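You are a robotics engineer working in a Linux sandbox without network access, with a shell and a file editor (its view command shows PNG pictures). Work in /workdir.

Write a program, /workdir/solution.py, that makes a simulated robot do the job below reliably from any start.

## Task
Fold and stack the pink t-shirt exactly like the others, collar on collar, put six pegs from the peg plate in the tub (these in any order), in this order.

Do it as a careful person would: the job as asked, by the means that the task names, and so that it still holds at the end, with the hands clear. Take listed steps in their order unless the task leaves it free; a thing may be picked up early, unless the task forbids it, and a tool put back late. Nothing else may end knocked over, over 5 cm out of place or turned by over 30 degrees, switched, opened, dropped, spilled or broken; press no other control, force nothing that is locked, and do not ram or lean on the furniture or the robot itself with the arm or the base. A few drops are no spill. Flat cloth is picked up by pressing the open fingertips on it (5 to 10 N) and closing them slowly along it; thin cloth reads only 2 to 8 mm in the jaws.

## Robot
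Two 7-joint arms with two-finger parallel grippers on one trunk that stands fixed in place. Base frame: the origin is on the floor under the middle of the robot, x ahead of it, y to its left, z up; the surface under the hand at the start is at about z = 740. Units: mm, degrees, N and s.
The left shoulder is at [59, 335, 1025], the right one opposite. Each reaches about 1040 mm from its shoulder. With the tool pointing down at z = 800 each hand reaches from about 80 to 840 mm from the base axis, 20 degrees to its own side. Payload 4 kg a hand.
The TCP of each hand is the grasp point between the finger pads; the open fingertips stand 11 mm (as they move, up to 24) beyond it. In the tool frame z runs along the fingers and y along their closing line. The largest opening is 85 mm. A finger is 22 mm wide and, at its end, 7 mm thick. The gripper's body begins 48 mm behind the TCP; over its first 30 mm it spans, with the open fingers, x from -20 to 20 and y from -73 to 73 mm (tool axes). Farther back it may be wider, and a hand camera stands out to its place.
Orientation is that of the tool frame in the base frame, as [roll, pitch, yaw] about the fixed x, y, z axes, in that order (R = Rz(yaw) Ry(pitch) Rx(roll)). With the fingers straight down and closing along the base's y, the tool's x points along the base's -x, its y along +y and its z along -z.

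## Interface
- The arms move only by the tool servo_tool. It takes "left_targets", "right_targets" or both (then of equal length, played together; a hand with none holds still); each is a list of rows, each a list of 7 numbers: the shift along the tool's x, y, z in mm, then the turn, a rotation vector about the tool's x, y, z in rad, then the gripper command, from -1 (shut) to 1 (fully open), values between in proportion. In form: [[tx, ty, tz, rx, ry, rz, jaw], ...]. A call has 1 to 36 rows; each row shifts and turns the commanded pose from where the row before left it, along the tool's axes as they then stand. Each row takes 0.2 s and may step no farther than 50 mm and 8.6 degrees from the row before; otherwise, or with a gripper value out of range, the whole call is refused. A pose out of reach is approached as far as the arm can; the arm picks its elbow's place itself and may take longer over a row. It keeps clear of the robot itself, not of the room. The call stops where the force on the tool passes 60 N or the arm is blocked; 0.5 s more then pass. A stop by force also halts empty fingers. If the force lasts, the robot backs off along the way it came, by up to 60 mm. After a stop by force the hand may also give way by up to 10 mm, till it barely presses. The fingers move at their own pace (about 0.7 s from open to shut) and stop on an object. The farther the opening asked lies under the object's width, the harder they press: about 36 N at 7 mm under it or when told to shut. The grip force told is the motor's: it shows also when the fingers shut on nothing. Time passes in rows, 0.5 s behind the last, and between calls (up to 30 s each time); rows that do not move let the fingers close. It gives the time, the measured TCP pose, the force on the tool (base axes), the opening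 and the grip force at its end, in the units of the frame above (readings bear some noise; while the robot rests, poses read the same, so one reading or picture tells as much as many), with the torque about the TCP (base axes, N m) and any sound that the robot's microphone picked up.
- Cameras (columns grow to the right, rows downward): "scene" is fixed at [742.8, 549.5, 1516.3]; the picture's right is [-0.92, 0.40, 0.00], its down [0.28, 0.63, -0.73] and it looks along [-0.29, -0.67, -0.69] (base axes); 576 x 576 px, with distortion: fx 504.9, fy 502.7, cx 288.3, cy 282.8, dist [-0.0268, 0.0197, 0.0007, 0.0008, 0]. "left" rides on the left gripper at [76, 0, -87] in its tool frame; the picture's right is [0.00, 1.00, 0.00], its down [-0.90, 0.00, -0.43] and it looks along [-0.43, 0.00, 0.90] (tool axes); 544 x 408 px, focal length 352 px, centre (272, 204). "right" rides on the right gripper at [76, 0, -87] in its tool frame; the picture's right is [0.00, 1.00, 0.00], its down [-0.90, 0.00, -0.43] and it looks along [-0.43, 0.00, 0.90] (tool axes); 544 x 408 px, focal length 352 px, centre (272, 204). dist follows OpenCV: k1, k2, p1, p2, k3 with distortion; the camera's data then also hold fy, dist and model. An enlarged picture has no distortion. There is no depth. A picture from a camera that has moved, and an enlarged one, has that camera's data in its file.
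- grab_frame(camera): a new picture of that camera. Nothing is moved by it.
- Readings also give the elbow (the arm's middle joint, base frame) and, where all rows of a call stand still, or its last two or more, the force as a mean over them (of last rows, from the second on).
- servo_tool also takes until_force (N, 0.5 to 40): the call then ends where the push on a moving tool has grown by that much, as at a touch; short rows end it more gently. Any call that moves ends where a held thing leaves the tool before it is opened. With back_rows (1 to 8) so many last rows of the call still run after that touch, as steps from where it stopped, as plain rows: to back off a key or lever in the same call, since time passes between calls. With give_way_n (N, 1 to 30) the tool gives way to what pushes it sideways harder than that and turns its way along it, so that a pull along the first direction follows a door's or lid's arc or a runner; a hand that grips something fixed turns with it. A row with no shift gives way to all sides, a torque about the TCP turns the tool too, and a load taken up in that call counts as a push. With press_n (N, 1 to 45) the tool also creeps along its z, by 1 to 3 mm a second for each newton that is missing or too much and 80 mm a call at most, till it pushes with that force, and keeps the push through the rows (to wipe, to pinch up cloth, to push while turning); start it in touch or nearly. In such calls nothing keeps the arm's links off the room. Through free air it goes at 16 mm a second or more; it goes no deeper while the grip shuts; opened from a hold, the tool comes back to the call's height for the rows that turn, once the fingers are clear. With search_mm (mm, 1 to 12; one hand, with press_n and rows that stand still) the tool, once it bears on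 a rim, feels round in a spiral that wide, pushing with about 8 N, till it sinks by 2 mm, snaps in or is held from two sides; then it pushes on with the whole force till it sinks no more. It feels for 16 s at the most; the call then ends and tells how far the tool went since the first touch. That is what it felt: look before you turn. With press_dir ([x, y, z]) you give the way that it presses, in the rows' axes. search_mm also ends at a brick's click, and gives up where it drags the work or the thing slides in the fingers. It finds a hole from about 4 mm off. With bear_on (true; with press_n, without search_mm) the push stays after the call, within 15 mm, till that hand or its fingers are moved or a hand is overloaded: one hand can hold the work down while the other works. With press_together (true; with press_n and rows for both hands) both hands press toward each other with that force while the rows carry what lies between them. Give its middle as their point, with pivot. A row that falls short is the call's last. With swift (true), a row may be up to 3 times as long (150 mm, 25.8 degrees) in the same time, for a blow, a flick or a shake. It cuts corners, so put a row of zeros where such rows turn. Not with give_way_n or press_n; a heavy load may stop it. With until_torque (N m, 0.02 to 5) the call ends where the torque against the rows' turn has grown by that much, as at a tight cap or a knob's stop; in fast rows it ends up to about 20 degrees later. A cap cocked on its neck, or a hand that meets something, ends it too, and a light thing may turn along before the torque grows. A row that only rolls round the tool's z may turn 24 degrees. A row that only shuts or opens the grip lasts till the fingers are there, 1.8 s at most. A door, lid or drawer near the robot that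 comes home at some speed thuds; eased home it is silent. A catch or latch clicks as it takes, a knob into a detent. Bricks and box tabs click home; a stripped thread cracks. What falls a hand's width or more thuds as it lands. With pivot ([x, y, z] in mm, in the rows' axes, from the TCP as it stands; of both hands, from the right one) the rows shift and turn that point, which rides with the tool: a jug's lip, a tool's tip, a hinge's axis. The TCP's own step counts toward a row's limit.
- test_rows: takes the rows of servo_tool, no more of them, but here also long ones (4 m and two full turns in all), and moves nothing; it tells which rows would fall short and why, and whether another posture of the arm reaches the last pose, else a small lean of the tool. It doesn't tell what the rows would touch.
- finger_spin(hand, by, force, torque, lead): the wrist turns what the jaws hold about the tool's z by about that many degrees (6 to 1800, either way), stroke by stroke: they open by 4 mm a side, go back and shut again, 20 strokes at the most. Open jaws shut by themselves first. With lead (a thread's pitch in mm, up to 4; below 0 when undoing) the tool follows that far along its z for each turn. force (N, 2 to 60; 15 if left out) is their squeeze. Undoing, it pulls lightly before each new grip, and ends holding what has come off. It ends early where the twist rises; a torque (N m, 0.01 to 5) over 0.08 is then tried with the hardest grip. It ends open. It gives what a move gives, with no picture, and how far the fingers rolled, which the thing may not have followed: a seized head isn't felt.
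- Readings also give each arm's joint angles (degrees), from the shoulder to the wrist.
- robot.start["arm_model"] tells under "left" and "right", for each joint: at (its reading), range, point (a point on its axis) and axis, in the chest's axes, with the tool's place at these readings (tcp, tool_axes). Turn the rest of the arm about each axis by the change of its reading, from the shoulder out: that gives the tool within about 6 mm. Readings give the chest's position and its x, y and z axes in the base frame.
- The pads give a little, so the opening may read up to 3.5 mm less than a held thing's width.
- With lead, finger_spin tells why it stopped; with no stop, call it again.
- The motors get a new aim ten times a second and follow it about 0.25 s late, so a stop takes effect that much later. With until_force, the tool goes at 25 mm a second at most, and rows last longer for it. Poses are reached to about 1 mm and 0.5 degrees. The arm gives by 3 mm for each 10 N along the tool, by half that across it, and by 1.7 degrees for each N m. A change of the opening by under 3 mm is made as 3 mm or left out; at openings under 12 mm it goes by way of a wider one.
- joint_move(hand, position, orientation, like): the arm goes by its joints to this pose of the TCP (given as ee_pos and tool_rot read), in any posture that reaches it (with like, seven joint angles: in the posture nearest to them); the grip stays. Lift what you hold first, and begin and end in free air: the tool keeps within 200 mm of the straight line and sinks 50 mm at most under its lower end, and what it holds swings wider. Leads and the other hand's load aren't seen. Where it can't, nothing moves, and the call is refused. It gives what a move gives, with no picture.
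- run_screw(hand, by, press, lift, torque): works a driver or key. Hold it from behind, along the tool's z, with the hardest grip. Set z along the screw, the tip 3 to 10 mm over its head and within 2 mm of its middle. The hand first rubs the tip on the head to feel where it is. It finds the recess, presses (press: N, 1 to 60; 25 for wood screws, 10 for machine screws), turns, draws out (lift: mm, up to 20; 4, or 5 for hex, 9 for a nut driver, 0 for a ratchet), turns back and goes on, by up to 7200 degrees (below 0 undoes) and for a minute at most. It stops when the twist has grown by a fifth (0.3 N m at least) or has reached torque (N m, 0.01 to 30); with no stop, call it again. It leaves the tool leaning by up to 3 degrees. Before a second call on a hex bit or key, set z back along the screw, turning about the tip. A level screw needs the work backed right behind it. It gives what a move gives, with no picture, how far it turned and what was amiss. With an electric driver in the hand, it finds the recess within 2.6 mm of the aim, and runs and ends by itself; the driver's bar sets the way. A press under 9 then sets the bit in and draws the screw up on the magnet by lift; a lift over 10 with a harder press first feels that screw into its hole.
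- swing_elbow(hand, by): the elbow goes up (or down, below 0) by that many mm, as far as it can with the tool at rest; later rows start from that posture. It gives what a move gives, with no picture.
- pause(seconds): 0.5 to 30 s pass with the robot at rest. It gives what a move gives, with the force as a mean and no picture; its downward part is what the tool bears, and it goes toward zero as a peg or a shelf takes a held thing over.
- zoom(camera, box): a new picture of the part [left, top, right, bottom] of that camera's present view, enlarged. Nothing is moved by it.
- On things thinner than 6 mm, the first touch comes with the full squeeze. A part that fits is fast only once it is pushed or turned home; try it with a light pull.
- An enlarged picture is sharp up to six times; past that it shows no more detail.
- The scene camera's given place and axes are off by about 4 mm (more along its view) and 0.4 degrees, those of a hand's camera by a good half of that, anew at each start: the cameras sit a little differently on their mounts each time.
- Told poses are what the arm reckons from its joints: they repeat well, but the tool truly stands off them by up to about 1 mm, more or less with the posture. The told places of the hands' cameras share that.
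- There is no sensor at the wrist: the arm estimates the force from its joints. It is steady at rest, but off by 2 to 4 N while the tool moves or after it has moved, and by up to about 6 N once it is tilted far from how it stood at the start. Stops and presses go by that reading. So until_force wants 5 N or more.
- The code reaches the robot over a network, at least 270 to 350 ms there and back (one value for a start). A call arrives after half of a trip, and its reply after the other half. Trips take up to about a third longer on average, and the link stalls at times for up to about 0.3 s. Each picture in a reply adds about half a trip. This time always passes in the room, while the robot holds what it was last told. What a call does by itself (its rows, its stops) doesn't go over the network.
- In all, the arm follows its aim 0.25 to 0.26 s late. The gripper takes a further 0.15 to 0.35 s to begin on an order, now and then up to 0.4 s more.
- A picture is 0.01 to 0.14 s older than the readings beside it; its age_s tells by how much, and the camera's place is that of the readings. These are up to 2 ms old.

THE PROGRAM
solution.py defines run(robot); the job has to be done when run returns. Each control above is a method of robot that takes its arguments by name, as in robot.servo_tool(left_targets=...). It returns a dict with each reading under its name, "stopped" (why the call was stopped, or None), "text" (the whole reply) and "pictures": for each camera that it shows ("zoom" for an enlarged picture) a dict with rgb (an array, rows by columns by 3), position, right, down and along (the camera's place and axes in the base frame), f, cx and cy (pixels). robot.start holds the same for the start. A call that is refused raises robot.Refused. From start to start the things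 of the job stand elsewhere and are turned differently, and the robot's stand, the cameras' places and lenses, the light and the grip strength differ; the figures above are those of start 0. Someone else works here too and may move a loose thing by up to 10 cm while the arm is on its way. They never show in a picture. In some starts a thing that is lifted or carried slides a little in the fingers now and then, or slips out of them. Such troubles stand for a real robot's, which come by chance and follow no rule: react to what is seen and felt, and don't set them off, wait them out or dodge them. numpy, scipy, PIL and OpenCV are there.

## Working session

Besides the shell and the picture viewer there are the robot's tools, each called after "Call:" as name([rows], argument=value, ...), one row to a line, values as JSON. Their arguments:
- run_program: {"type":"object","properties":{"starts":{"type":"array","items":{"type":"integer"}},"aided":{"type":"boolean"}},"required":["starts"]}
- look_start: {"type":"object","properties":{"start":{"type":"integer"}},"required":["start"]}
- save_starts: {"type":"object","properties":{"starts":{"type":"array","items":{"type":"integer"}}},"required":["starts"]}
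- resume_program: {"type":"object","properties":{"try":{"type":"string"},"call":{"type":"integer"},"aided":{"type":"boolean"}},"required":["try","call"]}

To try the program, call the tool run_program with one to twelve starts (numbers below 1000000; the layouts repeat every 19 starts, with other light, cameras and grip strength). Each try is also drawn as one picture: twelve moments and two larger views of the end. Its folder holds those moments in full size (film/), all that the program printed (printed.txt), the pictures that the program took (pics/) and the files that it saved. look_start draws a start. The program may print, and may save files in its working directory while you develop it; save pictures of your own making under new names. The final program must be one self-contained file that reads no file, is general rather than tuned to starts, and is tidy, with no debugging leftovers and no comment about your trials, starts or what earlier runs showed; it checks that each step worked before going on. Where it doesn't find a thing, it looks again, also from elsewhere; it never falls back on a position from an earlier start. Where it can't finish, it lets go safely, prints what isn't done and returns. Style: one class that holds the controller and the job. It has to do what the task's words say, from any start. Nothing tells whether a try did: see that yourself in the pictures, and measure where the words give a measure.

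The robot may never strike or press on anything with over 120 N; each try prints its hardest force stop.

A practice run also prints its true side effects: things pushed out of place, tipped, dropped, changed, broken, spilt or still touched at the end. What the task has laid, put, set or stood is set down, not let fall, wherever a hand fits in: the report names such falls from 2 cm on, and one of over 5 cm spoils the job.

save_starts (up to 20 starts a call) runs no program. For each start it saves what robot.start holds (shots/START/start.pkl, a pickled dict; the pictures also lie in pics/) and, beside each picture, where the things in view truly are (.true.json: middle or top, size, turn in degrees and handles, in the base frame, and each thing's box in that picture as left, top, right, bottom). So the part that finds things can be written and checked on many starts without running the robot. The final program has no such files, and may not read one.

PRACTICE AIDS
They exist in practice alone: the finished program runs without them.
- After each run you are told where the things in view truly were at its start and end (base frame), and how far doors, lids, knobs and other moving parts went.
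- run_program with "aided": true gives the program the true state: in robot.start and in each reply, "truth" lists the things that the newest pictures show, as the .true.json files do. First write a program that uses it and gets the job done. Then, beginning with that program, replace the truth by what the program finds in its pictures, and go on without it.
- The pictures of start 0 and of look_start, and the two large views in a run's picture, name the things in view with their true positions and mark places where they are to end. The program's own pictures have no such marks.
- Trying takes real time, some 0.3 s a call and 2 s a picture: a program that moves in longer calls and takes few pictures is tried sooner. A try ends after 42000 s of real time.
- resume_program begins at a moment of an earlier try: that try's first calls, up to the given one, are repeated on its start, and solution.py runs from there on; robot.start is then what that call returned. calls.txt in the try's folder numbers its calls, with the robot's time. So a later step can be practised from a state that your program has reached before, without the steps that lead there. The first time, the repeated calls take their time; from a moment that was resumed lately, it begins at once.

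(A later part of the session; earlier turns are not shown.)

```bash
cd /workdir && cat src/a_head.py src/b_see.py
```

```text
"""Folds the pink t-shirt, stacks it on the pile of folded shirts, then puts the six pegs in the tub.

The shirt is drawn out of its heap, spread by its sleeves, turned over by its hem so that it lies
flat on its front, folded in from both sides, folded in half, and laid on the pile collar up.
Lengths are in mm and angles in degrees, in the robot's base frame.
"""
import re
from contextlib import suppress
from itertools import product

import cv2
import numpy as np
from scipy import ndimage
from scipy.optimize import least_squares
from scipy.spatial import cKDTree
from scipy.spatial.transform import Rotation

HANDS = ("left", "right")
SIDE = {"left": 1, "right": -1}
SHOULDER = {"left": np.array([59.0, 335.0, 1025.0]), "right": np.array([59.0, -335.0, 1025.0])}
UPPER_ARM, FOREARM, WRIST_TO_TCP, TCP_TO_TIP = 421.0, 314.0, 310.0, 24.2
HAND_BALLS = np.array([(80, 0, -90, 28), (0, 0, -80, 42), (0, 0, -180, 50), (0, 0, -310, 60), (0, 42, -45, 24), (0, -42, -45, 24)])

TABLE = 740.0
HEAP_TOP = TABLE + 111
PILE_TOP, PILE_WIDTH, PILE_LENGTH = TABLE + 46, 189.0, 229.0
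TRAY_HALF = np.array([112.5, 135.0])
TUB_FLOOR, TUB_RIM, TUB_RADIUS = TABLE + 4, TABLE + 75, 58.0
PEGS, PEG_FOOT, PEG_HEIGHT = 6, TABLE + 4, 16.0

# Half the outline of the flat shirt: u across from its middle, v down from the collar.
HALF_SHIRT = np.array([(0, 13), (51, 0), (62, 13), (135, 44), (247, 114), (198, 195), (162, 185), (162, 437), (0, 437)], float)
SHIRT_LENGTH, SHIRT_WIDTH, SLEEVE_TIP = 437.0, 324.0, (240.0, 110.0)
CREASE = 88.0  # how far from the shirt's middle its sides are folded in
HEM_SLACK = -4.0
SLEEVE_PULL = 22.0
HEM_STOP = 88.0  # how far short of the collar's edge the hands lay the hem
SLIP = 0.4
STACK_END = 45

# Ways of two hands that lay hanging cloth: v, height, and how far the fingers lean toward the cloth.
SLEEVE_LAY = [(110, 420, 30), (45, 385, 45), (85, 305, 45), (240, 135, 25), (385, 40, 0), (415, 14, 0)]
HEM_LAY = [(-15, 470, 30), (-15, 428, 45), (15, 408, 45), (28, 355, 45), (196, 156, 25), (378, 36, 0), (416, 8, 0)]
STACK_LAY = [(245, 190, 0), (190, 172, 0), (100, 105, 17), (40, 52, 31), (0, 14, 35)]

EMPTY = 1.2  # shut jaws that read less than this hold nothing
PEG_GRIP, PEG_HELD = 11.0, 13.5  # the opening asked for a peg, and the least that is read with one in the jaws
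MAP_ORIGIN, MAP_CELL, MAP_SHAPE = np.array([60.0, -1500.0]), 4.0, (290, 750)


class Mishap(Exception):
    """A step did not come out as it should."""


class Miss(Mishap):
    """A grip failed before anything was moved, so the step can simply be tried again."""


# ---------------------------------------------------------------- plane geometry

def unit(degrees):
    return np.stack([np.cos(np.radians(degrees)), np.sin(np.radians(degrees))], -1)


def bearing(vector):
    return float(np.degrees(np.arctan2(vector[1], vector[0])))


def wrap(degrees, period=360.0):
    return (degrees + period / 2) % period - period / 2


def norm(vectors):
    return np.linalg.norm(vectors, axis=-1)


def place(frame, points):
    """A frame is (x, y, bearing of v); its points are (u, v), with u a quarter turn clockwise from v."""
    points = np.asarray(points, float)
    return frame[..., :2] + points[..., :1] * unit(frame[..., 2] - 90) + points[..., 1:] * unit(frame[..., 2])


def local(frame, points):
    return (np.asarray(points, float) - frame[:2]) @ unit(frame[2] - np.array([90, 0])).T


def heading(frame, way):
    return bearing(place(frame, way) - frame[:2])


def resample(ring, step):
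    ring = np.vstack([ring, ring[:1]])
    way = np.r_[0, np.cumsum(norm(np.diff(ring, axis=0)))]
    at = np.arange(0, way[-1], step)
    return np.c_[np.interp(at, way, ring[:, 0]), np.interp(at, way, ring[:, 1])]


def area(ring):
    return cv2.contourArea(ring.astype(np.float32))


def middle(ring):
    moments = cv2.moments(ring.astype(np.float32))
    return np.array([moments["m10"], moments["m01"]]) / moments["m00"]


def box(ring):
    """The smallest rectangle round a ring: middle, width, length and bearing of the length."""
    centre, (a, b), angle = cv2.minAreaRect(ring.astype(np.float32))
    return np.array(centre), min(a, b), max(a, b), angle if a > b else angle + 90


def corner(ring, way, among=None):
    """The ring's farthest point along `way`, and the unit vector from there into the ring."""
    tip = (ring if among is None else ring[among])[np.argmax((ring if among is None else ring[among]) @ way)]
    inward = ring[norm(ring - tip) < 35].mean(0) - tip
    return tip, inward / max(norm(inward), 1e-6)


def register(model, ring, frame):
    """Moves the frame till its model points lie on the ring. Also gives each point's distance from it."""
    tree = cKDTree(ring)
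    for scale in (15.0, 3.0):
        fit = least_squares(lambda d: tree.query(place(frame + d - 100, model))[0], np.full(3, 100.0),
                            loss="cauchy", f_scale=scale, diff_step=0.004, x_scale=[1, 1, 0.3], max_nfev=25)
        frame = frame + fit.x - 100
    return frame, tree.query(place(frame, model))[0]


SHIRT = resample(np.vstack([HALF_SHIRT, HALF_SHIRT[::-1] * [-1, 1]]), 8.0)
TRAY = resample(np.array([(-1, -1), (1, -1), (1, 1), (-1, 1)]) * TRAY_HALF, 6.0)


def fit_shirt(ring):
    tree = cKDTree(ring)
    frames = [np.r_[middle(ring) - middle(SHIRT)[1] * unit(turn), turn] for turn in range(0, 360, 10)]
    frames.sort(key=lambda frame: np.minimum(tree.query(place(frame, SHIRT))[0], 40).mean())
    return min((register(SHIRT, ring, frame) for frame in frames[:2]), key=lambda fit: np.minimum(fit[1], 40).mean())


# ---------------------------------------------------------------- pictures

def ground(picture, pixels, z):
    """Where the rays through these pixels (column, row) meet the level z."""
    flat = (np.asarray(pixels, float) + 0.5 - [picture["cx"], picture["cy"]]) / picture["f"]
    rays = flat[:, :1] * picture["right"] + flat[:, 1:] * picture["down"] + picture["along"]
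    eye = np.asarray(picture["position"], float)
    return eye[:2] + rays[:, :2] * ((z - eye[2]) / np.minimum(rays[:, 2], -0.05))[:, None]


def sample(picture, layer, points, z):
    """The values of a per-pixel layer at a grid of places (x, y) on the level z; 0 outside the picture."""
    rays = np.dstack([points, np.full(points.shape[:2], z)]) - picture["position"]
    scale = picture["f"] / np.maximum(rays @ picture["along"], 1e-3)
    columns = np.clip(rays @ picture["right"] * scale + picture["cx"] - 0.5, -9, 9999).astype(np.float32)
    rows = np.clip(rays @ picture["down"] * scale + picture["cy"] - 0.5, -9, 9999).astype(np.float32)
    return cv2.remap(layer.astype(np.float32), columns, rows, cv2.INTER_LINEAR)


def colours(picture):
    """Masks of the colours that matter, with the camera's cast judged from the blue table."""
    rgb = cv2.GaussianBlur(picture["rgb"].astype(np.float32), (0, 0), 0.7)
    red, green, blue = np.moveaxis(np.log(rgb + 4), -1, 0)
    warm, purple = red - blue, red + blue - 2 * green
    if (warm < -0.25).mean() > 0.05:
        purple = purple - np.clip(np.median(purple[warm < -0.25]), -0.12, 0.06)
    lit = rgb.max(-1) > 45
    masks = {
        "table": (warm < -0.15) & (np.abs(purple) < 0.085),
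        "pink": (purple > 0.28) & (red - green < 0.95) & (red - green > 0.16) & (blue - green > -0.12),
        "cyan": (warm < -0.06) & (purple < -0.075) & lit,
        "brown": (warm > 0.3) & (purple < 0.28),
        "yellow": (warm > 0.2) & (purple < -0.05 - 0.3 * warm) & lit,
        "white": (warm > -0.13) & (warm < 0.33) & (np.abs(purple) < 0.13) & (rgb.max(-1) > 70),
    }
    return {name: mask if name == "yellow" else ndimage.binary_opening(mask) for name, mask in masks.items()}


def outlines(picture, mask, z):
    """The blobs of a mask as (outline on the level z, whether it is wholly in the picture), largest first."""
    found = []
    for pixels in cv2.findContours(mask.astype(np.uint8), cv2.RETR_EXTERNAL, cv2.CHAIN_APPROX_NONE)[0]:
        if cv2.contourArea(pixels) >= 40:
            pixels = pixels[:, 0]
            whole = pixels.min() > 2 and (pixels.max(0) < np.array(mask.shape[::-1]) - 3).all()
            smooth = ndimage.gaussian_filter1d(pixels.astype(float), 1.2, axis=0, mode="wrap")
            found.append((resample(ground(picture, smooth, z), 1.0), bool(whole)))
    return sorted(found, key=lambda blob: -area(blob[0]))


def find_pink(picture, z):
    blobs = outlines(picture, colours(picture)["pink"], z)
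    return blobs[0] if blobs and area(blobs[0][0]) > 6000 else (None, False)


def find_pile(picture):
    """The frame of the top shirt (its middle, with v toward the collar), and whether all of it is in view."""
    cyan = colours(picture)["cyan"]
    for ring, whole in outlines(picture, cyan, PILE_TOP - 5):
        centre, width, length, along = box(ring)
        if area(ring) < 9000 or length > 1.25 * PILE_LENGTH:
            continue
        grid = np.stack(np.meshgrid(np.arange(-60, 61, 2.0), np.arange(25, 96, 2.0)), -1)
        shade = cv2.GaussianBlur(np.log(picture["rgb"][..., 1] + 4.0), (0, 0), 1.0)
        creases = []
        for end in (grid, -grid):
            points = place(np.r_[centre, along], end)
            inside = ndimage.binary_erosion(sample(picture, cyan, points, PILE_TOP) > 0.5, iterations=6, border_value=1)
            lines = np.abs(ndimage.gaussian_laplace(sample(picture, shade, points, PILE_TOP), 2.0))
            creases.append((lines * inside).sum() / (inside.sum() + 1))
        frame = np.r_[centre, wrap(along + (180 if creases[1] > creases[0] else 0))]
        return frame, whole and area(ring) > 0.75 * PILE_WIDTH * PILE_LENGTH
    return None, False


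def find_tray(picture, guess):
    """The frame of the tray under a shirt that has the frame `guess`. Its collar end shows best."""
    masks = colours(picture)
    laden = ndimage.binary_closing(masks["brown"] | masks["cyan"] | masks["yellow"] | masks["pink"], iterations=2)
    for (ring, _), turn in product(outlines(picture, laden, TABLE + 10), (0, -25, 25)):
        if cv2.pointPolygonTest(ring.astype(np.float32), tuple(guess[:2]), False) > 0:
            frame, misfit = register(TRAY[TRAY[:, 1] > 0], ring, register(TRAY, ring, guess + (0, 0, turn))[0])
            if np.median(misfit) < 3:
                return frame
    return None


def find_tub(picture):
    """The middle of the tub's rim: a circle that is white just inside and not just outside."""
    steps = np.arange(-600, 601, 2.0)
    grid = np.stack(np.meshgrid(steps, steps, indexing="ij"), -1) + np.asarray(picture["position"][:2])
    white = sample(picture, colours(picture)["white"], grid, TUB_RIM)
    radii = 2 * np.hypot(*np.mgrid[-36:37, -36:37]) - TUB_RADIUS
    inner, outer = (radii > -7) & (radii < 0), (radii > 1) & (radii < 8)
    score = cv2.filter2D(white, -1, (inner / inner.sum() - outer / outer.sum()).astype(np.float32))
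    best = np.unravel_index(np.argmax(score), score.shape)
    if score[best] < 0.53:
        return None
    return grid[(score > 0.9 * score[best]) & (norm(grid - grid[best]) < 12)].mean(0)


def find_pegs(picture):
    """Yellow things of a peg's size that stand out from what is round them, each as a frame with v along it."""
    _, green, blue = np.moveaxis(picture["rgb"] + 4.0, -1, 0)
    level, pegs = PEG_FOOT + 0.6 * PEG_HEIGHT, []
    for ring, whole in outlines(picture, colours(picture)["yellow"], level):
        hull = resample(cv2.convexHull(ring.astype(np.float32))[:, 0].astype(float), 1.0)
        if not whole or len(hull) < 130:
            continue
        moments = cv2.moments(hull.astype(np.float32))
        frame = np.r_[middle(hull), bearing((moments["mu20"] - moments["mu02"], 2 * moments["mu11"])) / 2]
        shape = local(frame, hull)
        width, length = np.ptp(shape, axis=0)
        inside, around = (sample(picture, green - blue / 2, place(frame, shape * scale)[None], level) for scale in (0.6, (1 + 10 / width, 1.2)))
        vivid = np.percentile(sample(picture, green / blue, ring[None], level), 75) > 1.5
        if 62 < length < 92 and 11 < width < 38 and vivid and np.percentile(around, 60) < 0.66 * np.percentile(inside, 75):
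            pegs.append(np.r_[place(frame, (0, shape[:, 1].min() + length / 2)), frame[2]])
    return pegs
```

```bash
cd /workdir && cat src/c_arm.py
```

```text
# ---------------------------------------------------------------- poses
# A pose is (x, y, z of the TCP, azimuth of the tool's x, lean x, lean y, opening). The lean tells by how
# many degrees, and to which side, the fingers point away from straight down.

def tool_axes(poses):
    c, s = np.cos(np.radians(poses[..., 3])), np.sin(np.radians(poses[..., 3]))
    zero = np.zeros_like(c)
    upright = np.stack([c, s, zero, s, -c, zero, zero, zero, zero - 1], -1).reshape(*c.shape, 3, 3)
    return Rotation.from_rotvec(np.stack([poses[..., 5], -poses[..., 4], zero], -1), degrees=True).as_matrix() @ upright


def poses_at(points, az, leans, opening, offsets):
    """The poses that put the tool's points `offsets` at `points`, one for each lean."""
    poses = np.zeros((len(leans), 7))
    poses[:, 3], poses[:, 4:6], poses[:, 6] = az, leans, opening
    poses[:, :3] = points - (tool_axes(poses) @ np.asarray(offsets, float)[..., None])[..., 0]
    return poses


def strain(hand, poses):
    """How far (mm or degrees) poses lie outside the arm's comfortable range; 0 inside."""
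    fingers = tool_axes(poses)[..., 2]
    arm = poses[..., :3] - WRIST_TO_TCP * fingers - SHOULDER[hand]
    span = np.clip(norm(arm), 266, 712)[..., None]
    line = arm / norm(arm)[..., None]
    up = [0, 0, 1] - line[..., 2:] * line
    along = (span ** 2 + FOREARM ** 2 - UPPER_ARM ** 2) / (2 * span)
    forearm = (along * line - np.sqrt(FOREARM ** 2 - along ** 2) * up / (norm(up)[..., None] + 1e-9)) / FOREARM
    bend = np.degrees(np.arccos(np.clip((forearm * fingers).sum(-1), -1, 1)))
    return np.abs(norm(arm) - span[..., 0]) + np.maximum(bend - 106, 0) + np.maximum(110 - arm[..., 0], 0)


def carried(poses, points):
    """Where points of the tool frame are, for each pose."""
    return poses[:, None, :3] + np.einsum("nij,kj->nki", tool_axes(poses), np.asarray(points, float))


def gaps(left, right):
    """The room between the two hands, for each pair of poses."""
    centres, radii = HAND_BALLS[:, :3], HAND_BALLS[:, 3]
    apart = norm(carried(left, centres)[:, None, :, None] - carried(right, centres)[None, :, None])
    return (apart - radii - radii[:, None]).min((2, 3))


def outward(hand, point):
    return bearing(np.asarray(point[:2]) - SHOULDER[hand][:2])


def finger_length(opening):
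    """How far the fingertips stand beyond the TCP."""
    return TCP_TO_TIP - 57.15 * (1 - np.sqrt(1 - (opening / 114.3 - 0.103) ** 2))


def shifted(pose, by=(0, 0, 0), opening=None):
    return np.r_[pose[:3] + by, pose[3:6], pose[6] if opening is None else opening]


def servo_rows(path):
    rows = []
    for a, b in zip(path, path[1:]):
        axes = tool_axes(a)
        turn = Rotation.from_matrix(axes.T @ tool_axes(b)).as_rotvec()
        rows.append(np.r_[axes.T @ (b[:3] - a[:3]), turn, np.clip(b[6] / 42.5 - 1, -1, 1)].tolist())
    return rows


def clearance(free):
    """For each cell of a map, how far it lies inside the free part (below 0: outside)."""
    return MAP_CELL * (ndimage.distance_transform_edt(free) - ndimage.distance_transform_edt(~free))


LEANS = np.stack(np.meshgrid(np.arange(-100, 101, 4.0), np.arange(-100, 101, 4.0)), -1).reshape(-1, 2)


class Job:
    """Controls the two arms and does the job."""

    def __init__(self, robot):
        self.robot = robot
        self.now = robot.start
        self.aim = {}
        for hand in HANDS:
            roll = self.now[hand + "_joint angles"][6]
            self.aim[hand] = self.measured(hand, outward(hand, self.now[hand + "_ee_pos"]) - SIDE[hand] * roll)
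        self.margin = 20
        self.cells = MAP_ORIGIN + MAP_CELL * np.stack(np.mgrid[:MAP_SHAPE[0], :MAP_SHAPE[1]], -1)
        self.bare = np.zeros(MAP_SHAPE, bool)
        self.low = np.zeros(MAP_SHAPE, bool)
        self.views = []
        self.plan = self.pile = self.tray = self.frame = self.ring = None

    @staticmethod
    def retry(step, look):
        """Does a step; after a miss, looks and tries again."""
        for _ in range(2):
            try:
                return step()
            except Miss:
                look()
        return step()

    # ------------------------------------------------------------ moving

    def measured(self, hand, near_az):
        axes = Rotation.from_euler("xyz", self.now[hand + "_tool_rot"], degrees=True).as_matrix()
        fingers = axes[:, 2]
        lean = unit(bearing(fingers)) * bearing((-fingers[2], norm(fingers[:2])))
        upright = Rotation.from_rotvec([-lean[1], lean[0], 0.0], degrees=True).as_matrix() @ axes
        az = near_az + wrap(bearing(upright[:, 0]) - near_az)
        return np.r_[self.now[hand + "_ee_pos"], az, lean, self.now[hand + "_opening"]]

    def tip(self, hand):
        return self.aim[hand][:3] + TCP_TO_TIP * tool_axes(self.aim[hand])[:, 2]

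    def pose(self, hand, point, az=None, opening=None, lean=(0, 0), offset=(0, 0, TCP_TO_TIP), shun=()):
        """The pose with the fingertips at a point, as near to the wished lean as the arm allows.

        `shun` holds the bearings toward which the lean had better not give way."""
        az = self.aim[hand][3] if az is None else az
        opening = self.aim[hand][6] if opening is None else opening
        options = poses_at(point, az, LEANS + lean, opening, offset)
        cost = 20 * strain(hand, options) + norm(LEANS) + 1e3 * (norm(LEANS + lean) > 105)
        cost += sum(3 * np.maximum(LEANS @ unit(way), 0) for way in shun)
        return options[np.argmin(cost)]

    def raised(self, hand, pose, height):
        """A pose that much higher, leaning more if the arm needs it."""
        return self.pose(hand, pose[:3] + (0, 0, height), pose[3], pose[6], pose[4:6], (0, 0, 0))

    def best_hand(self, *points):
        """The hand that reaches all the points with the least lean."""
        def effort(hand):
            return max(norm(self.pose(hand, point)[4:6]) + 0.01 * norm(point - SHOULDER[hand]) for point in map(np.array, points))
        return min(HANDS, key=effort)

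    def move(self, routes, step=48.0, resumes=8, **options):
        """Takes the hands through their waypoints together; a waypoint is a pose or (pose, step).

        Returns False if the touch asked for in the options ended the move."""
        routes = {hand: route if isinstance(route, list) else [route] for hand, route in routes.items()}
        paths = {hand: [self.aim[hand]] for hand in routes}
        for k in range(max(map(len, routes.values()))):
            goals, count = {}, 1
            for hand, route in routes.items():
                goal = route[min(k, len(route) - 1)]
                goals[hand], pace = goal if isinstance(goal, tuple) else (goal, step)
                change = goals[hand] - paths[hand][-1]
                turn = abs(change[3]) + norm(change[4:6])
                count = max(count, norm(change[:3]) / pace, turn / 8)
            for hand, goal in goals.items():
                part = np.linspace(paths[hand][-1], goal, int(np.ceil(count - 1e-6)) + 1)[1:]
                part[:, 6] = goal[6]
                paths[hand].extend(part)
        count = len(paths[next(iter(paths))]) - 1
        for first in range(0, count, 36):
            parts = {hand: np.array(path[first:first + 37]) for hand, path in paths.items()}
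            rows = {hand + "_targets": servo_rows(part) for hand, part in parts.items()}
            self.now = self.robot.servo_tool(**rows, **options)
            stopped = self.now["stopped"] or ""
            cut = re.search(r"row (\d+)", stopped + "".join(str(text) for key, text in self.now.items() if "out of reach" in key))
            done = min(first + (int(cut[1]) if cut else 36), count)
            for hand, path in paths.items():
                self.aim[hand] = path[done].copy()
                if stopped or cut:
                    self.aim[hand][:6] = self.measured(hand, path[done][3])[:6]
            if not (stopped or cut):
                continue
            unloaded = max(norm(self.now[hand + "_contact_force"]) for hand in paths) < 8
            if stopped and "held thing" not in stopped and not (unloaded and "blocked;" in stopped):
                if "until_force" in options:
                    return False
                raise Mishap("the arm met something")
            if not resumes or not stopped and any(norm(self.aim[hand][:3] - path[done][:3]) > 30 for hand, path in paths.items()):
                raise Mishap("a place was out of reach")
            return self.move({hand: path[done + (not stopped):] for hand, path in paths.items()}, step, resumes - 1, **options)
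        return True

    def swing(self, hand, pose):
        """Goes to a pose by the joints, into the posture with the elbow up and the wrist unwound."""
        axes = tool_axes(pose)
        out = outward(hand, pose[:3] - WRIST_TO_TCP * axes[:, 2])
        like = [-SIDE[hand] * out, 15, 0, 80, 0, 80, float(np.clip(-SIDE[hand] * (pose[3] - out), -170, 170))]
        try:
            self.now = self.robot.joint_move(hand=hand, position=pose[:3].tolist(), like=like,
                                             orientation=Rotation.from_matrix(axes).as_euler("xyz", degrees=True).tolist())
            self.aim[hand][:6] = self.measured(hand, pose[3])[:6] if self.now["stopped"] else pose[:6]
        except self.robot.Refused:
            self.move({hand: pose})

    def straighten(self, hand):
        """The elbow sinks to one side over many moves, which uses up the joints' range."""
        joints = self.now[hand + "_joint angles"]
        if max(abs(joints[2]), abs(joints[4])) > 35:
            self.swing(hand, self.aim[hand].copy())

    def parked(self, hand, clear_of):
        """A pose high up on the hand's own side, well away from a place."""
        y = SIDE[hand] * max(260, SIDE[hand] * clear_of[1] + 500)
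        return self.pose(hand, (440, y, 1130), 0, 85, (20, 0))

    def alone(self, hand, pose, place_of_work):
        """Takes one empty hand to a pose and the other out of its way."""
        other = HANDS[hand == "left"]
        goals = {hand: pose, other: self.parked(other, place_of_work)}
        with suppress(Mishap):
            self.move({each: self.raised(each, self.aim[each], np.clip(920 - self.aim[each][2], 0, 200)) for each in HANDS}, resumes=0)
        try:
            self.move(goals)
        except Mishap:
            for each in (other, hand):
                self.swing(each, goals[each])
                self.aim[each][6] = goals[each][6]
        for each in HANDS:
            self.straighten(each)

    # ------------------------------------------------------------ looking

    def picture(self, hand):
        return self.robot.grab_frame(camera=hand)["pictures"][hand]

    def view(self, hand, point, distance, opening=85):
        """Looks down on a point, which comes to lie a little above the open fingers in the picture."""
        sight = np.array([76.0, 0.0, -87.0]) + distance * np.array([-0.35, 0.0, 0.937])
        self.alone(hand, self.pose(hand, point, 0, opening, (25, 0), sight), point)
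        return self.picture(hand)

    def chart(self, picture):
        """Enters in the map where a picture shows bare table, and where nothing but flat wooden things."""
        masks = colours(picture)
        self.views.append(picture)
        self.bare |= sample(picture, masks["table"], self.cells, TABLE) > 0.5
        self.low |= sample(picture, masks["table"] | masks["brown"], self.cells, TABLE) > 0.5
        labels, _ = ndimage.label(ndimage.binary_opening(self.bare, iterations=2))
        if labels.any():
            self.table = labels == 1 + np.argmax(np.bincount(labels.ravel())[1:])
        self.front, self.wall = np.percentile(self.cells[self.table][:, 0], 2), self.cells[self.table][:, 1].min()
        before = self.cells[..., 0] < self.front + 12
        self.room = clearance(self.table)
        self.tip_room = clearance(self.table | before)
        self.hand_room = clearance(ndimage.binary_closing(self.low, iterations=2) | before)

    @staticmethod
    def lookup(layer, points):
        cells = np.clip(np.rint((points[..., :2] - MAP_ORIGIN) / MAP_CELL).astype(int), 0, np.array(MAP_SHAPE) - 1)
        return layer[cells[..., 0], cells[..., 1]]

    def sweep(self):
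        """Pictures from high up all along the table, keeping well inside the part of it seen so far."""
        for hand, way in (("right", -1), ("left", 1)):
            y = 250.0 * way
            for _ in range(4):
                self.alone(hand, self.pose(hand, (490, y, 1290), 0, 85, (37, 0)), (490, y))
                picture = self.picture(hand)
                self.chart(picture)
                yield picture
                farther = min(way * y + 300, (way * self.cells[self.table][:, 1]).max() - 280, 760)
                if farther < way * y + 80:
                    break
                y = way * farther

    def search(self, find, what):
        """What `find` makes of the first picture that shows the thing."""
        for pictures in (self.views[::-1], self.sweep()):
            for picture in pictures:
                found = find(picture)
                if found is not None:
                    return found
        raise Mishap(f"{what} was not found")
```

```bash
cd /workdir && sed -n 1,270p src/d_job.py
```

```text
    # ------------------------------------------------------------ the lie of the table

    def survey(self):
        """Finds the pile and the free stretch of table where the shirt can be spread."""
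        for hand, y in (("left", 400), ("right", -200)):
            self.swing(hand, self.pose(hand, (494, y, 1290), 0, 85, (37, 0)))
        for hand in HANDS:
            self.chart(self.picture(hand))
        self.see_pile()
        self.chart(self.views.pop())
        self.plan_spread()
        for opening in (0, 85):
            self.chart(self.view_patch(opening))
        self.plan_spread()

    def see_pile(self):
        guess, turned = self.pile, 0 if self.pile is None else self.pile[2]
        for _ in range(4):
            if guess is None:
                guess = self.search(lambda picture: find_pile(picture)[0], "the pile")
            point = np.r_[guess[:2], PILE_TOP]
            self.views.append(self.view(self.best_hand(point), point, 440))
            found, whole = find_pile(self.views[-1])
            if found is not None:
                found[2] = turned + wrap(found[2] - turned)
            tray = find_tray(self.views[-1], found) if whole and norm(found[:2] - guess[:2]) < 50 else None
            if tray is not None:
                self.pile, self.tray = found, tray
                return
            if found is None:
                self.views.clear()
            guess = found
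        raise Mishap("the pile was not found")

    def plan_spread(self):
        """Chooses the frame for the flat shirt: collar away, clear of other things and in reach of both hands."""
        inside = np.stack(np.meshgrid([-100, -35, 35, 100], np.arange(60, 400, 65)), -1).reshape(-1, 2)
        model = np.minimum(np.vstack([SHIRT[::2], inside]), [999, SHIRT_LENGTH - 10])
        necks = self.cells[::2, ::2][self.room[::2, ::2] > 0]
        options = []
        for turn in range(-16, 17, 4):
            spread = necks[:, None] + place(np.array([0, 0, 180 + turn]), model)
            cost = (np.maximum(25 - self.lookup(self.room, spread), 0) ** 2).mean(1) + 0.3 * abs(turn)
            cost += 0.05 * np.maximum(60 - self.lookup(self.room, spread[:, np.abs(model[:, 0]) > 150]).min(1), 0)
            for hand in HANDS:
                far = necks + place(np.array([0, 0, 180 + turn]), (SIDE[hand] * 142, 0))
                cost += 0.25 * np.maximum(norm(far - SHOULDER[hand][:2]) - 930, 0)
            options.append((cost.min(), np.r_[necks[np.argmin(cost)], 180 + turn]))
        self.plan = min(options, key=lambda option: option[0])[1]
        self.folder = self.best_hand(*(self.spot(u, v) for u in (-150, 150) for v in (100, 400)))

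    def spot(self, u, v, height=0):
        return np.r_[place(self.plan, (u, v)), TABLE + height]

    def view_patch(self, opening=85):
        return self.view(self.folder, self.spot(0, 190), 680, opening)

    def see_shirt(self):
        self.ring, _ = find_pink(self.view_patch(), TABLE + 6)
        if self.ring is None:
            raise Mishap("the shirt is not on the free part of the table")

    # ------------------------------------------------------------ handling cloth

    def touch_poses(self, hand, spot, inward, turn, opening, level, slack):
        """The best poses whose fingertips stand on a spot and close along the bearing `inward`, and their costs.

        The spot moves inward and the closing line turns as far as reach, nearby things and a later `turn` demand."""
        inset, off, side, tilt = (a.ravel() for a in np.meshgrid(
            [0, 6, 12, 20, 30, 42], np.arange(-slack, slack + 1, 10), [-90, 90], [-32, -24, -16, -8, 0, 8, 16, 24, 30, 36, 42, 48, 54]))
        out = outward(hand, spot)
        az = out + wrap(inward + off + side - out)
        points = np.c_[spot + inset[:, None] * unit(inward), np.full(len(az), level)]
        edges = np.c_[-9 * np.clip(tilt / 16, -1, 1), 0 * az, np.full(len(az), finger_length(opening))]
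        poses = poses_at(points, az, tilt[:, None] * unit(az), opening, edges)
        sections = ((11, opening / 2 + 8, finger_length(opening)), (14, opening / 2 + 30, -22), (20, opening / 8 + 63, -48))
        bulk = [(x * deep, y * wide, z) for x in (-1, 1) for y in (-1, 0, 1) for deep, wide, z in sections]
        bulk = carried(poses, bulk + [(x, y, -80) for x in (-38, 60, 100) for y in (-30, 30)])
        scrape = (np.maximum(10 - self.lookup(self.tip_room, bulk), 0) * (bulk[..., 2] < TABLE + 25)
                  + np.maximum(self.margin - self.lookup(self.hand_room, bulk), 0) * (bulk[..., 2] < TUB_RIM + 8)).max(1)
        twist = np.maximum(np.abs(az - out), np.abs(az + turn - out))
        cost = (10 * strain(hand, poses) + 6 * scrape + inset + 0.8 * np.abs(off) + 0.5 * np.abs(tilt)
                + 0.1 * twist + 10 * np.maximum(twist - 145, 0))
        best = np.argsort(cost)[:250]
        return poses[best], cost[best]

    def pinch(self, grips, opening=40, bias=1.0, level=TABLE, slack=30):
        """Pinches up cloth; a grip is (spot, bearing into the cloth, turn to follow).

        With a bias of 1 the inner finger stays where it is, so the cloth beyond it is not dragged."""
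        poses, costs = zip(*(self.touch_poses(hand, *grip, opening, level, slack) for hand, grip in grips.items()))
        total = costs[0] if len(grips) == 1 else costs[0][:, None] + costs[1] + 5 * np.maximum(28 - gaps(*poses), 0)
        touch = {hand: options[best] for hand, options, best in zip(grips, poses, np.unravel_index(np.argmin(total), total.shape))}
        self.log("touch", {hand: pose[3:6] for hand, pose in touch.items()}, total.min())
        self.move({hand: [self.raised(hand, pose, 170), shifted(pose, (0, 0, 85))] for hand, pose in touch.items()})
        if not self.move({hand: shifted(pose, (0, 0, 30 if level > TABLE else 22)) for hand, pose in touch.items()}, until_force=20):
            self.move({hand: shifted(pose, (0, 0, 120)) for hand, pose in touch.items()})
            self.margin += 10
            raise Miss("something stands in the hand's way")
        routes = {}
        for hand, pose in touch.items():
            _, across, fingers = tool_axes(pose).T
            across = across * np.sign(across[:2] @ unit(grips[hand][1]))
            pressed = shifted(pose, (0, 0, -3))
            routes[hand] = [(pressed, 10), pressed]
            for gap in [*np.arange(opening - 14, 0, -14), 0, 0, 0]:
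                rise = fingers * (finger_length(opening) - finger_length(gap))
                routes[hand].append(shifted(pressed, rise + across * bias * (opening - max(gap, 4)) / 2, gap))
        self.move(routes)
        self.confirm_grip(grips)

    def confirm_grip(self, hands):
        for _ in range(3):
            if max(self.now[hand + "_opening"] for hand in hands) > 11:
                self.now = self.robot.pause(seconds=0.7)
        if min(self.now[hand + "_opening"] for hand in hands) < EMPTY:
            self.let_go({hand: np.zeros(2) for hand in hands})
            raise Miss("the fingers caught nothing")

    def let_go(self, ways, opening=40, stroke=(6, 14), slip=None):
        """Opens the hands and draws them off, each its own way, first by a stroke (out, up) over the cloth.

        They yield as they open, so that the finger on the cloth's side pushes no pleat into it."""
        routes = {}
        for hand, way in ways.items():
            way = np.r_[way, 0]
            start = shifted(self.aim[hand], way * (SLIP if slip is None else slip) * (opening - 4), opening)
            end = shifted(start, way * stroke[0] + (0, 0, stroke[1]))
            routes[hand] = [start, start, (end, 14), self.raised(hand, shifted(end, way * 6), 50)]
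        with suppress(Mishap):
            self.move(routes, resumes=2)

    def release(self):
        """After a mishap: lowers whatever the hands still hold till it rests, and lets go."""
        laden = [hand for hand in HANDS if self.aim[hand][6] < 15 and self.now[hand + "_opening"] > EMPTY and self.tip(hand)[2] > TABLE + 40]
        if laden:
            with suppress(Mishap):
                self.move({hand: self.pose(hand, np.r_[self.tip(hand)[:2], TABLE + 15], lean=self.aim[hand][4:6]) for hand in laden}, until_force=8)
        self.let_go({hand: np.zeros(2) for hand in HANDS}, opening=30)

    def arc(self, hand, target, turn, lean, rise, count=7):
        """Waypoints that carry held cloth over to a target, as a page is turned."""
        start, route = self.tip(hand), []
        for part in np.arange(1, count + 1) / count:
            way = 0.35 * (1 - np.cos(np.pi * part)) + 0.3 * part
            point = start + (target - start) * way + (0, 0, rise * norm(target - start) * np.sin(np.pi * part))
            route.append(self.pose(hand, point, self.aim[hand][3] + turn * way, 0, (1 - way) * self.aim[hand][4:6] + way * np.asarray(lean)))
        return route

    def lay_with_both(self, turns, way, spans):
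        """Lifts what both hands hold, spreads it as far as it gives, and lays it down toward the robot."""
        ahead = -unit(self.plan[2])
        azimuths = {hand: self.aim[hand][3] + turns[hand] for hand in HANDS}

        def poses(span, v, height, lean):
            return {hand: self.pose(hand, self.spot(SIDE[hand] * span / 2, v, height), azimuths[hand], 0, lean * ahead) for hand in HANDS}

        def apart():
            return norm(self.tip("left") - self.tip("right"))

        def pull():
            return np.subtract(self.now["right_contact_force"], self.now["left_contact_force"])[:2] @ unit(self.plan[2] - 90) / 2

        widest = spans[0]
        self.move({hand: [shifted(self.aim[hand], (0, 0, 60)), pose] for hand, pose in poses(min(apart(), widest), *way[0]).items()})
        if not self.move(poses(widest, *way[0]), 10, until_force=8) or pull() > 3:
            widest = apart() - 2 * pull()
        self.log("spread", widest, self.now["left_contact_force"], self.now["right_contact_force"])
        stations = [poses(min(span, widest), *point) for span, point in zip(spans, way)]
        self.move({hand: [station[hand] for station in stations] for hand in HANDS}, 45)
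        self.let_go({hand: unit(heading(self.plan, (SIDE[hand], 1))) for hand in HANDS})

    # ------------------------------------------------------------ spreading the shirt

    def draw_out_heap(self):
        """Takes the heap by its crown and trails it over the table, which leaves the sleeves at its tail."""
        def whole_heap(picture):
            ring, whole = find_pink(picture, TABLE + 25)
            return middle(ring) if ring is not None else None

        centre = self.search(whole_heap, "the pink shirt")
        hand = self.best_hand(np.r_[centre, TABLE + 65], self.spot(0, 40, 50))
        for _ in range(3):
            seen = whole_heap(self.view(hand, np.r_[centre, TABLE + 25], 450))
            if seen is None:
                raise Mishap("the pink shirt was not found")
            centre, off = seen, norm(seen - centre)
            if off < 40:
                break
        az = 21
        crown = self.pose(hand, np.r_[centre + 14 * unit(az), HEAP_TOP - 46], az, 85, 35 * unit(az))
        self.move({hand: [shifted(crown, (-50, -15, 120)), shifted(crown, (-30, -10, 50)), (crown, 30), shifted(crown, opening=0)]})
        self.confirm_grip([hand])
        self.move({hand: [shifted(self.aim[hand], (-15, 0, 60)), self.pose(hand, np.r_[centre - (45, 0), 1110], lean=crown[4:6])]})
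        reach = [norm(self.spot(0, 250) - SHOULDER[each]) for each in HANDS]
        u = np.clip(0.1 * (reach[0] - reach[1]), -45, 45)
        self.move({hand: self.pose(hand, self.spot(u, 315, 340), self.plan[2] - 270)})
        self.move({hand: [self.pose(hand, self.spot(u, v, height)) for v, height in ((315, 246), (175, 136), (35, 46))]})
        self.let_go({hand: np.zeros(2)}, opening=70)

    def corners(self, across, down):
        """For each hand, the outline's corner that lies farthest to its side and along v in this proportion."""
        return {hand: corner(self.ring, unit(heading(self.plan, (SIDE[hand] * across, down)))) for hand in HANDS}

    def spread_by_sleeves(self, down):
        """Hangs the shirt from its sleeves and lays it with the hem at the far end."""
        grips = {hand: (tip + 16 * inward, bearing(inward), 0) for hand, (tip, inward) in self.corners(1, down).items()}
        self.pinch(grips, bias=0.5, slack=70)
        self.lay_with_both(dict.fromkeys(HANDS, 0), SLEEVE_LAY, [400, 400, 400, 400, 340, 290])

    def turn_over_by_hem(self):
        turns = {hand: -90 * SIDE[hand] for hand in HANDS}
        self.pinch({hand: (tip + 16 * inward, heading(self.plan, (-SIDE[hand], 1)), turns[hand])
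                    for hand, (tip, inward) in self.corners(0.6, -1).items()}, bias=0.5)
        self.lay_with_both(turns, HEM_LAY, [SHIRT_WIDTH - 40] * len(HEM_LAY))

    def flatten(self):
        """Lays the shirt out again and again till it lies flat on its front, collar at the far end."""
        self.retry(self.draw_out_heap, self.views.clear)
        down = 0.55
        self.see_shirt()
        for worst in (11, 14, 18, 24):
            self.retry(lambda: self.spread_by_sleeves(down), self.see_shirt)
            self.see_shirt()
            self.retry(self.turn_over_by_hem, self.see_shirt)
            self.see_shirt()
            self.frame, misfit = fit_shirt(self.ring)
            body, collar = np.abs(SHIRT[:, 0]) < SHIRT_WIDTH / 2 + 1, SHIRT[:, 1] < 20
            self.log("fit", self.frame - self.plan, misfit.mean(), misfit[body].mean(), misfit[collar].mean())
            nearer, askew = local(self.plan, self.frame[:2])[1], abs(wrap(self.frame[2] - self.plan[2]))
            if max(misfit[body].mean(), misfit[collar].mean(), 0.45 * nearer) < worst and askew < 20:
                return
            down = -0.2
        raise Mishap("the shirt would not lie flat")

    # ------------------------------------------------------------ folding

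    def track(self, still):
        """Looks again and moves the shirt's frame with the part of the outline that should be unchanged."""
        before = local(self.frame, self.ring[::6])
        self.see_shirt()
        frame, _ = register(before[still(*before.T)], self.ring, self.frame)
        self.log("track", frame - self.frame)
        self.frame = frame

    def edge(self, side, v):
        """How far out the outline lies on one side at a level v."""
        outline = local(self.frame, self.ring)
        level = np.abs(outline[:, 1] - v) < 15
        return (side * outline[level, 0]).max() if level.any() else 0.0

    def side_corner(self, side, down, among):
        return corner(self.ring, unit(heading(self.frame, (side, down))), among(local(self.frame, self.ring)[:, 1]))

    def carry_over(self, side, target, height, turn, lean):
        """Turns the held part of one side over onto the shirt's back and lets go."""
        hand, over = self.folder, unit(heading(self.frame, (-side, 0)))
        self.move({hand: self.arc(hand, np.r_[place(self.frame, target), TABLE + height], turn, -lean * over, 0.36)}, 35)
        self.let_go({hand: over}, 28)
        self.track(lambda u, v: side * u < 55)
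        self.log("edges", [self.edge(side, v) for v in (60, 130, 200, 300, 400)])

    def fold_hem_corner(self, side, crease):
        tip, inward = self.side_corner(side, 0.7, lambda v: v > 300)
        self.pinch({self.folder: (tip + 16 * inward, bearing(inward), -70 * side)})
        u, v = local(self.frame, self.tip(self.folder)[:2])
        self.log("hem tip", local(self.frame, tip), bearing(inward), "held", u, v)
        self.carry_over(side, (side * (2 * crease + HEM_SLACK) - u, v - 5), 16, -70 * side, 35)
        if self.edge(side, 420) > crease + 40:
            raise Miss("a corner of the hem did not stay folded")
```

```bash
cd /workdir && sed -n 270,520p src/d_job.py
```

```text
            raise Miss("a corner of the hem did not stay folded")

    def fold_sleeve(self, side, crease, reach):
        """`reach` tells how far out the sleeve's tip would lie if it were smoothed."""
        tip = local(self.frame, self.side_corner(side, 0, lambda v: v < 260)[0])
        self.pinch({self.folder: (place(self.frame, tip + (-13 * side, 4)), heading(self.frame, (-side, 0.1)), 0)}, slack=60)
        u, v = local(self.frame, self.tip(self.folder)[:2])
        self.log("sleeve tip", tip, "held", u, v, "line", crease)
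        self.carry_over(side, (side * (2 * crease - reach) + tip[0] - u, v - SLEEVE_PULL), 18 if side > 0 else 26, 0, 45)
        if max(self.edge(side, v) for v in range(60, 260, 25)) > crease + 45:
            raise Miss("a sleeve did not stay folded")

    def fold_sides(self):
        """Folds each side in, the hem first. The second crease makes up half of what the first is off."""
        crease = CREASE
        for side, climb in ((1, 0), (-1, 8)):
            reach = 0.3 * SLEEVE_TIP[0] + 0.7 * max(self.edge(side, v) for v in range(60, 200, 25)) + climb
            self.retry(lambda: self.fold_hem_corner(side, crease), self.see_shirt)
            self.retry(lambda: self.fold_sleeve(side, crease, reach), self.see_shirt)
            if max(self.edge(side, v) for v in (370, 400, 420)) > crease + 25:
                self.retry(lambda: self.fold_hem_corner(side, crease), self.see_shirt)
            crease += np.clip(0.5 * (crease + 2 - np.mean([self.edge(side, v) for v in (80, 150, 220)])), -8, 8)

    def pinch_near_end(self, frame, turns, **options):
        """Takes the end of the shirt that a frame's v points to by its two corners. Gives the places held."""
        outline = local(frame, self.ring)
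        end = outline[outline[:, 1] > outline[:, 1].max() - 45, 0]
        grips = {}
        for hand in HANDS:
            u = (end.max() + end.min()) / 2 + SIDE[hand] * max(np.ptp(end) / 2 - 24, 57)
            v = outline[np.abs(outline[:, 0] - np.clip(u, end.min(), end.max())) < 12, 1].max()
            grips[hand] = (place(frame, (u, v - 16)), frame[2] + 180, turns[hand])
        self.pinch(grips, slack=10, **options)
        return np.array([local(frame, self.tip(hand)[:2]) for hand in HANDS])

    def fold_in_half(self):
        """Brings the hem up to the collar with both hands, or as near to it as each can reach."""
        up = -unit(self.frame[2])
        held = self.pinch_near_end(self.frame, dict.fromkeys(HANDS, 0), bias=0.5)
        centre = np.mean([self.edge(1, v) - self.edge(-1, v) for v in (70, 100, 130)]) / 2
        routes = {}
        for hand, (u, v) in zip(HANDS, held - (held[:, 0].mean() - centre, 0)):
            stop, lean = HEM_STOP + np.clip(SHIRT_LENGTH - 28 - v, -10, 30), self.aim[hand][4:6] + 25 * up
            for short in range(0, 50, 7):
                end = np.r_[place(self.frame, (u, stop + short)), TABLE + 24]
                if norm(self.pose(hand, end, lean=lean)[4:6]) < 72:
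                    break
            self.log("half", hand, u, v, stop, short)
            routes[hand] = self.arc(hand, end, 0, lean, 0.36, 8)
        self.move(routes, 35)
        self.let_go(dict.fromkeys(HANDS, up), 34, (25 - 30 * SLIP, 2))

    def see_packet(self):
        """The frame of the folded shirt (its middle, with v toward the fold) and its width and length."""
        self.see_shirt()
        centre, _, _, along = box(self.ring)
        packet = np.r_[centre, self.frame[2] + wrap(along - self.frame[2], 90)]
        size = np.ptp(local(packet, self.ring), axis=0)
        self.log("packet", packet, size, "in frame", local(self.frame, self.ring).min(0), local(self.frame, self.ring).max(0))
        if not (np.abs(size - (PILE_WIDTH + 8, PILE_LENGTH + 4)) < 38).all():
            raise Mishap("the folded shirt has not the size of the others")
        return packet, size

    # ------------------------------------------------------------ stacking

    def plan_tray(self, packet, size):
        """The tray's way to where both hands can lay the shirt on it: it slides, turns on the spot and slides on."""
        home = self.tray
        overhang = (self.cells[..., 0] > max(self.front - 110, 150)) & (self.cells[..., 0] < self.front + 20)
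        free = self.table | overhang | (np.abs(local(home, self.cells)) < TRAY_HALF + 22).all(-1)
        room = clearance(ndimage.binary_closing(free, iterations=4) & (np.abs(local(packet, self.cells)) > size / 2).any(-1))
        spots = self.cells[::3, ::3][room[::3, ::3] > 90]
        spots = spots[local(packet, spots)[:, 0] < 120]
        parts = np.linspace(0, 1, 11)[1:, None, None]

        def crowding(frames):
            rims = place(frames[..., None, :], TRAY[::5])
            return 4 * np.maximum(20 - self.lookup(room, rims).min(-1), 0) + 0.7 * np.maximum(self.front - 25 - rims[..., 0].min(-1), 0)

        def stretch(frames, hand, u):
            wrists = place(frames, (u, TRAY_HALF[1] + 60))
            reach = norm(wrists - SHOULDER[hand][:2])
            return np.maximum(285 - reach, 0) + 0.4 * np.maximum(reach - 700, 0) + 3 * np.maximum(self.wall + 90 - wrists[..., 1], 0)

        options = []
        for yaw in (-190, -180, -170, -160):
            ends = np.c_[spots, np.full(len(spots), yaw)]
            cost = crowding(ends) + 0.02 * norm(spots - home[:2]) + 0.4 * abs(yaw + 175)
            for hand, (v, most) in product(HANDS, ((148, 970), (-92, 920))):
                tips = place(ends, (SIDE[hand] * 66, v))
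                reach = norm(tips - SHOULDER[hand][:2])
                cost += sum(weight * np.maximum(reach - most - over, 0) for over, weight in ((-120, 0.15), (0, 1), (25, 10)))
                cost += 0.5 * np.maximum(240 - tips[:, 0], 0)
            for hand, u in product(HANDS, (-78, 78)):
                whole = [0, 0, 360 * (hand == "left")]
                total = cost + stretch(ends, hand, u)
                way = [home, np.c_[spots, np.full(len(spots), home[2])], ends + whole, ends[np.argmin(total)] + whole]
                legs = [(a + parts * (b - a), norm((b - a)[:, :2])) for a, b in zip(way, way[1:])]
                detour = sum((crowding(frames) + stretch(frames, hand, u)).max(0) + 0.02 * length for frames, length in legs)
                best = np.argmin(detour)
                options.append((total.min() + detour[best], [way[1][best], way[2][best], way[3]]))
        self.log("tray plans", sorted(option[0] for option in options)[:3])
        return min(options, key=lambda option: option[0])[1]

    @staticmethod
    def rim_poses(trays, grip, gap, inside):
        """Poses astride the rim at the tray's collar end, the inner finger so far inside it."""
        u, twist, *lean = grip
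        height = max(0.5 - (gap + 7) * np.sin(np.radians(lean[1])), 3) + max(11 * np.sin(np.radians(abs(lean[0]))), 1.5)
        points = np.c_[place(trays, (u, TRAY_HALF[1] - inside)), np.full(len(trays), TABLE + height)]
        inner = (0, -np.sin(np.radians(twist)) * gap / 2, finger_length(gap))
        return poses_at(points, trays[:, 2] + twist, place(trays * [0, 0, 1], lean), gap, [inner])

    def tray_grip(self, way):
        """The tray's frames along a way, and the hand and the grip that take it along with the least effort."""
        trays = [self.tray]
        for goal in way:
            change = goal - trays[-1]
            trays.extend(np.linspace(trays[-1], goal, 2 + int(max(norm(change[:2]) / 40, abs(change[2]) / 7)))[1:])
        trays = np.array(trays)

        def effort(hand, *grip):
            poses = self.rim_poses(trays, grip, 4, 4)
            twist = np.abs(poses[:, 3] - [outward(hand, pose) for pose in poses]).max()
            wall = np.maximum(self.wall + 75 - (poses[:, 1] - WRIST_TO_TCP * tool_axes(poses)[:, 1, 2]), 0)
            u, _, sideways, inward = grip
            over_pile = max(inward - 4 + np.sign(u) * sideways / 3, 0) if inward > 4 else 0
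            return (3 * (strain(hand, poses) + wall).max() + 0.5 * abs(sideways) + 2 * (inward + 12) + 20 * over_pile
                    + 0.1 * twist + 5 * max(twist - 135, 0))

        grips = product(HANDS, (-78, 78), (-270, -90, 90, 270), range(-48, 49, 12), (-12, -4, 4, 8, 12))
        cost, hand, *grip = min((effort(*grip), *grip) for grip in grips)
        return cost, trays, hand, grip

    def move_tray(self, way, look):
        """Takes the tray through the frames of `way`: in one grip if a hand can, else in a new one for each leg."""
        for leg in [way] if self.tray_grip(way)[0] < 70 else [[goal] for goal in way]:
            for near in (8, 22, 30, 40):
                misses = [norm((goal - self.tray) * (1, 1, 2)) for goal in leg]
                if misses[-1] < near:
                    break
                try:
                    self.slide_tray(leg[np.argmin(misses):])
                except Mishap:
                    self.release()
                look()
            else:
                raise Mishap("the tray would not move")

    def slide_tray(self, way):
        """Takes the tray by its rim and slides it through the frames of `way`."""
        cost, trays, hand, grip = self.tray_grip(way)
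        self.log("tray", trays[0], *way, "grip", hand, grip, cost)
        astride, held = self.rim_poses(trays[:1], grip, 26, 12)[0], self.rim_poses(trays, grip, 4, 4)
        held[:, 6] = 0
        self.alone(hand, self.raised(hand, astride, 160), astride)
        self.move({hand: [self.raised(hand, astride, 75), shifted(astride, (0, 0, 20))]})
        if not self.move({hand: astride}, 8, until_force=10) and self.aim[hand][2] > astride[2] + 3:
            self.move({hand: self.raised(hand, astride, 120)})
            raise Miss("the fingers did not get round the tray's rim")
        self.move({hand: [(astride + held[0]) / 2, held[0], held[0], held[0]]})
        self.confirm_grip([hand])
        self.follow_tray(trays[-1])
        self.move({hand: list(held[1:])}, 25)
        astride = self.rim_poses(trays[-1:], grip, 20, 8)[0]
        self.move({hand: [astride, astride, (shifted(astride, (0, 0, 25)), 15), self.raised(hand, astride, 110)]})

    def follow_tray(self, tray):
        self.pile = np.r_[place(tray, local(self.tray, self.pile[:2])), self.pile[2] + tray[2] - self.tray[2]]
        self.tray = tray

    def transfer(self, packet, size):
        """Lifts the folded shirt by its fold and draws it over the collar end of the pile, which turns it face up."""
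        turn = wrap(self.pile[2] - packet[2])
        held = self.pinch_near_end(packet, {hand: turn - outward(hand, self.pile) + outward(hand, packet) for hand in HANDS},
                                   opening=46, bias=0)
        outline = local(packet, self.ring)
        shoulders = outline[outline[:, 1] < 0, 0]
        offsets = {hand: spot - ((shoulders.min() + shoulders.max()) / 4, held[:, 1].mean()) for hand, spot in zip(HANDS, held)}
        pinched = {hand: self.aim[hand] for hand in HANDS}
        start = np.r_[place(packet, (0, held[:, 1].mean())), packet[2]]
        end = np.r_[place(self.pile, (3, STACK_END + size[1] / 2 - held[:, 1].mean() - 22 - (PILE_LENGTH + size[1]) / 4)), packet[2] + turn]
        self.log("transfer", held, "turn", turn)

        def holding(hand, frame, z, trail):
            """The pose at a station: the frame between the hands, its height, and how far the fingers trail."""
            lean = place(frame * [0, 0, 1], local(start * [0, 0, 1], pinched[hand][4:6]) + (0, trail))
            pose = self.pose(hand, np.r_[place(frame, offsets[hand]), z], pinched[hand][3] + frame[2] - start[2], 0, lean, shun=[90 * SIDE[hand]])
            return shifted(pose, (0, 0, 11 * abs(tool_axes(pose)[2, 0])))

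        def carry(stations):
            return {hand: [holding(hand, *station) for station in stations] for hand in HANDS}

        def along(frame, v):
            return np.r_[place(frame, (0, v)), frame[2]]

        self.move(carry([(along(start, -25), TABLE + 80, 0), (along(start, -90), TABLE + 230, 0)]
                        + [(frame, PILE_TOP + 245, 0) for frame in np.linspace(along(start, -60), along(end, STACK_LAY[0][0]), 7)]), 40)
        self.move(carry([(along(end, v), PILE_TOP + height, trail) for v, height, trail in STACK_LAY]), 30)
        self.log("laid", {hand: self.aim[hand][3:6] for hand in HANDS})
        self.let_go({hand: unit(heading(end, (0.3 * SIDE[hand], -1))) for hand in HANDS}, 24, (8, 22), 0.4)

    def see_stack(self):
        """Looks at the tray once the pink shirt should be on it."""
        for distance in (440, 620):
            point = np.r_[self.pile[:2], PILE_TOP]
            picture = self.view(self.best_hand(point), point, distance)
            self.ring, _ = find_pink(picture, PILE_TOP + 18)
            for centre in [self.tray[:2]] + ([] if self.ring is None else [middle(self.ring)]):
                tray = find_tray(picture, np.r_[centre, self.tray[2]])
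                if tray is not None:
                    self.log("tray moved", tray - self.tray)
                    return self.follow_tray(tray)

    def check_stack(self):
        if self.ring is None:
            raise Mishap("the shirt is not on the pile")
        outline = local(self.pile, self.ring)
        beyond = np.array([-outline.min(0), outline.max(0)]) - (PILE_WIDTH / 2, PILE_LENGTH / 2)
        self.log("stacked", self.pile, beyond, "fill", area(self.ring) / np.prod(box(self.ring)[1:3]))
        if np.abs(beyond).max() > 33:
            raise Mishap("the shirt does not lie square on the pile")

    def stack(self):
        """The pile stands out of one hand's reach and faces away, so its tray is fetched and put back afterwards."""
        self.see_pile()
        home, way = self.tray, self.plan_tray(*self.see_packet())
        try:
            self.move_tray(way, self.see_pile)
            self.retry(lambda: self.transfer(*self.see_packet()), self.see_pile)
        except Mishap:
            self.release()
            raise
        finally:
            self.see_stack()
            self.move_tray([way[1], way[0], home] if abs(self.tray[2] - home[2]) > 30 else [home], self.see_stack)
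        self.check_stack()

    def do_shirt(self):
        self.survey()
        self.flatten()
        self.fold_sides()
        self.retry(self.fold_in_half, self.see_shirt)
        self.stack()
```

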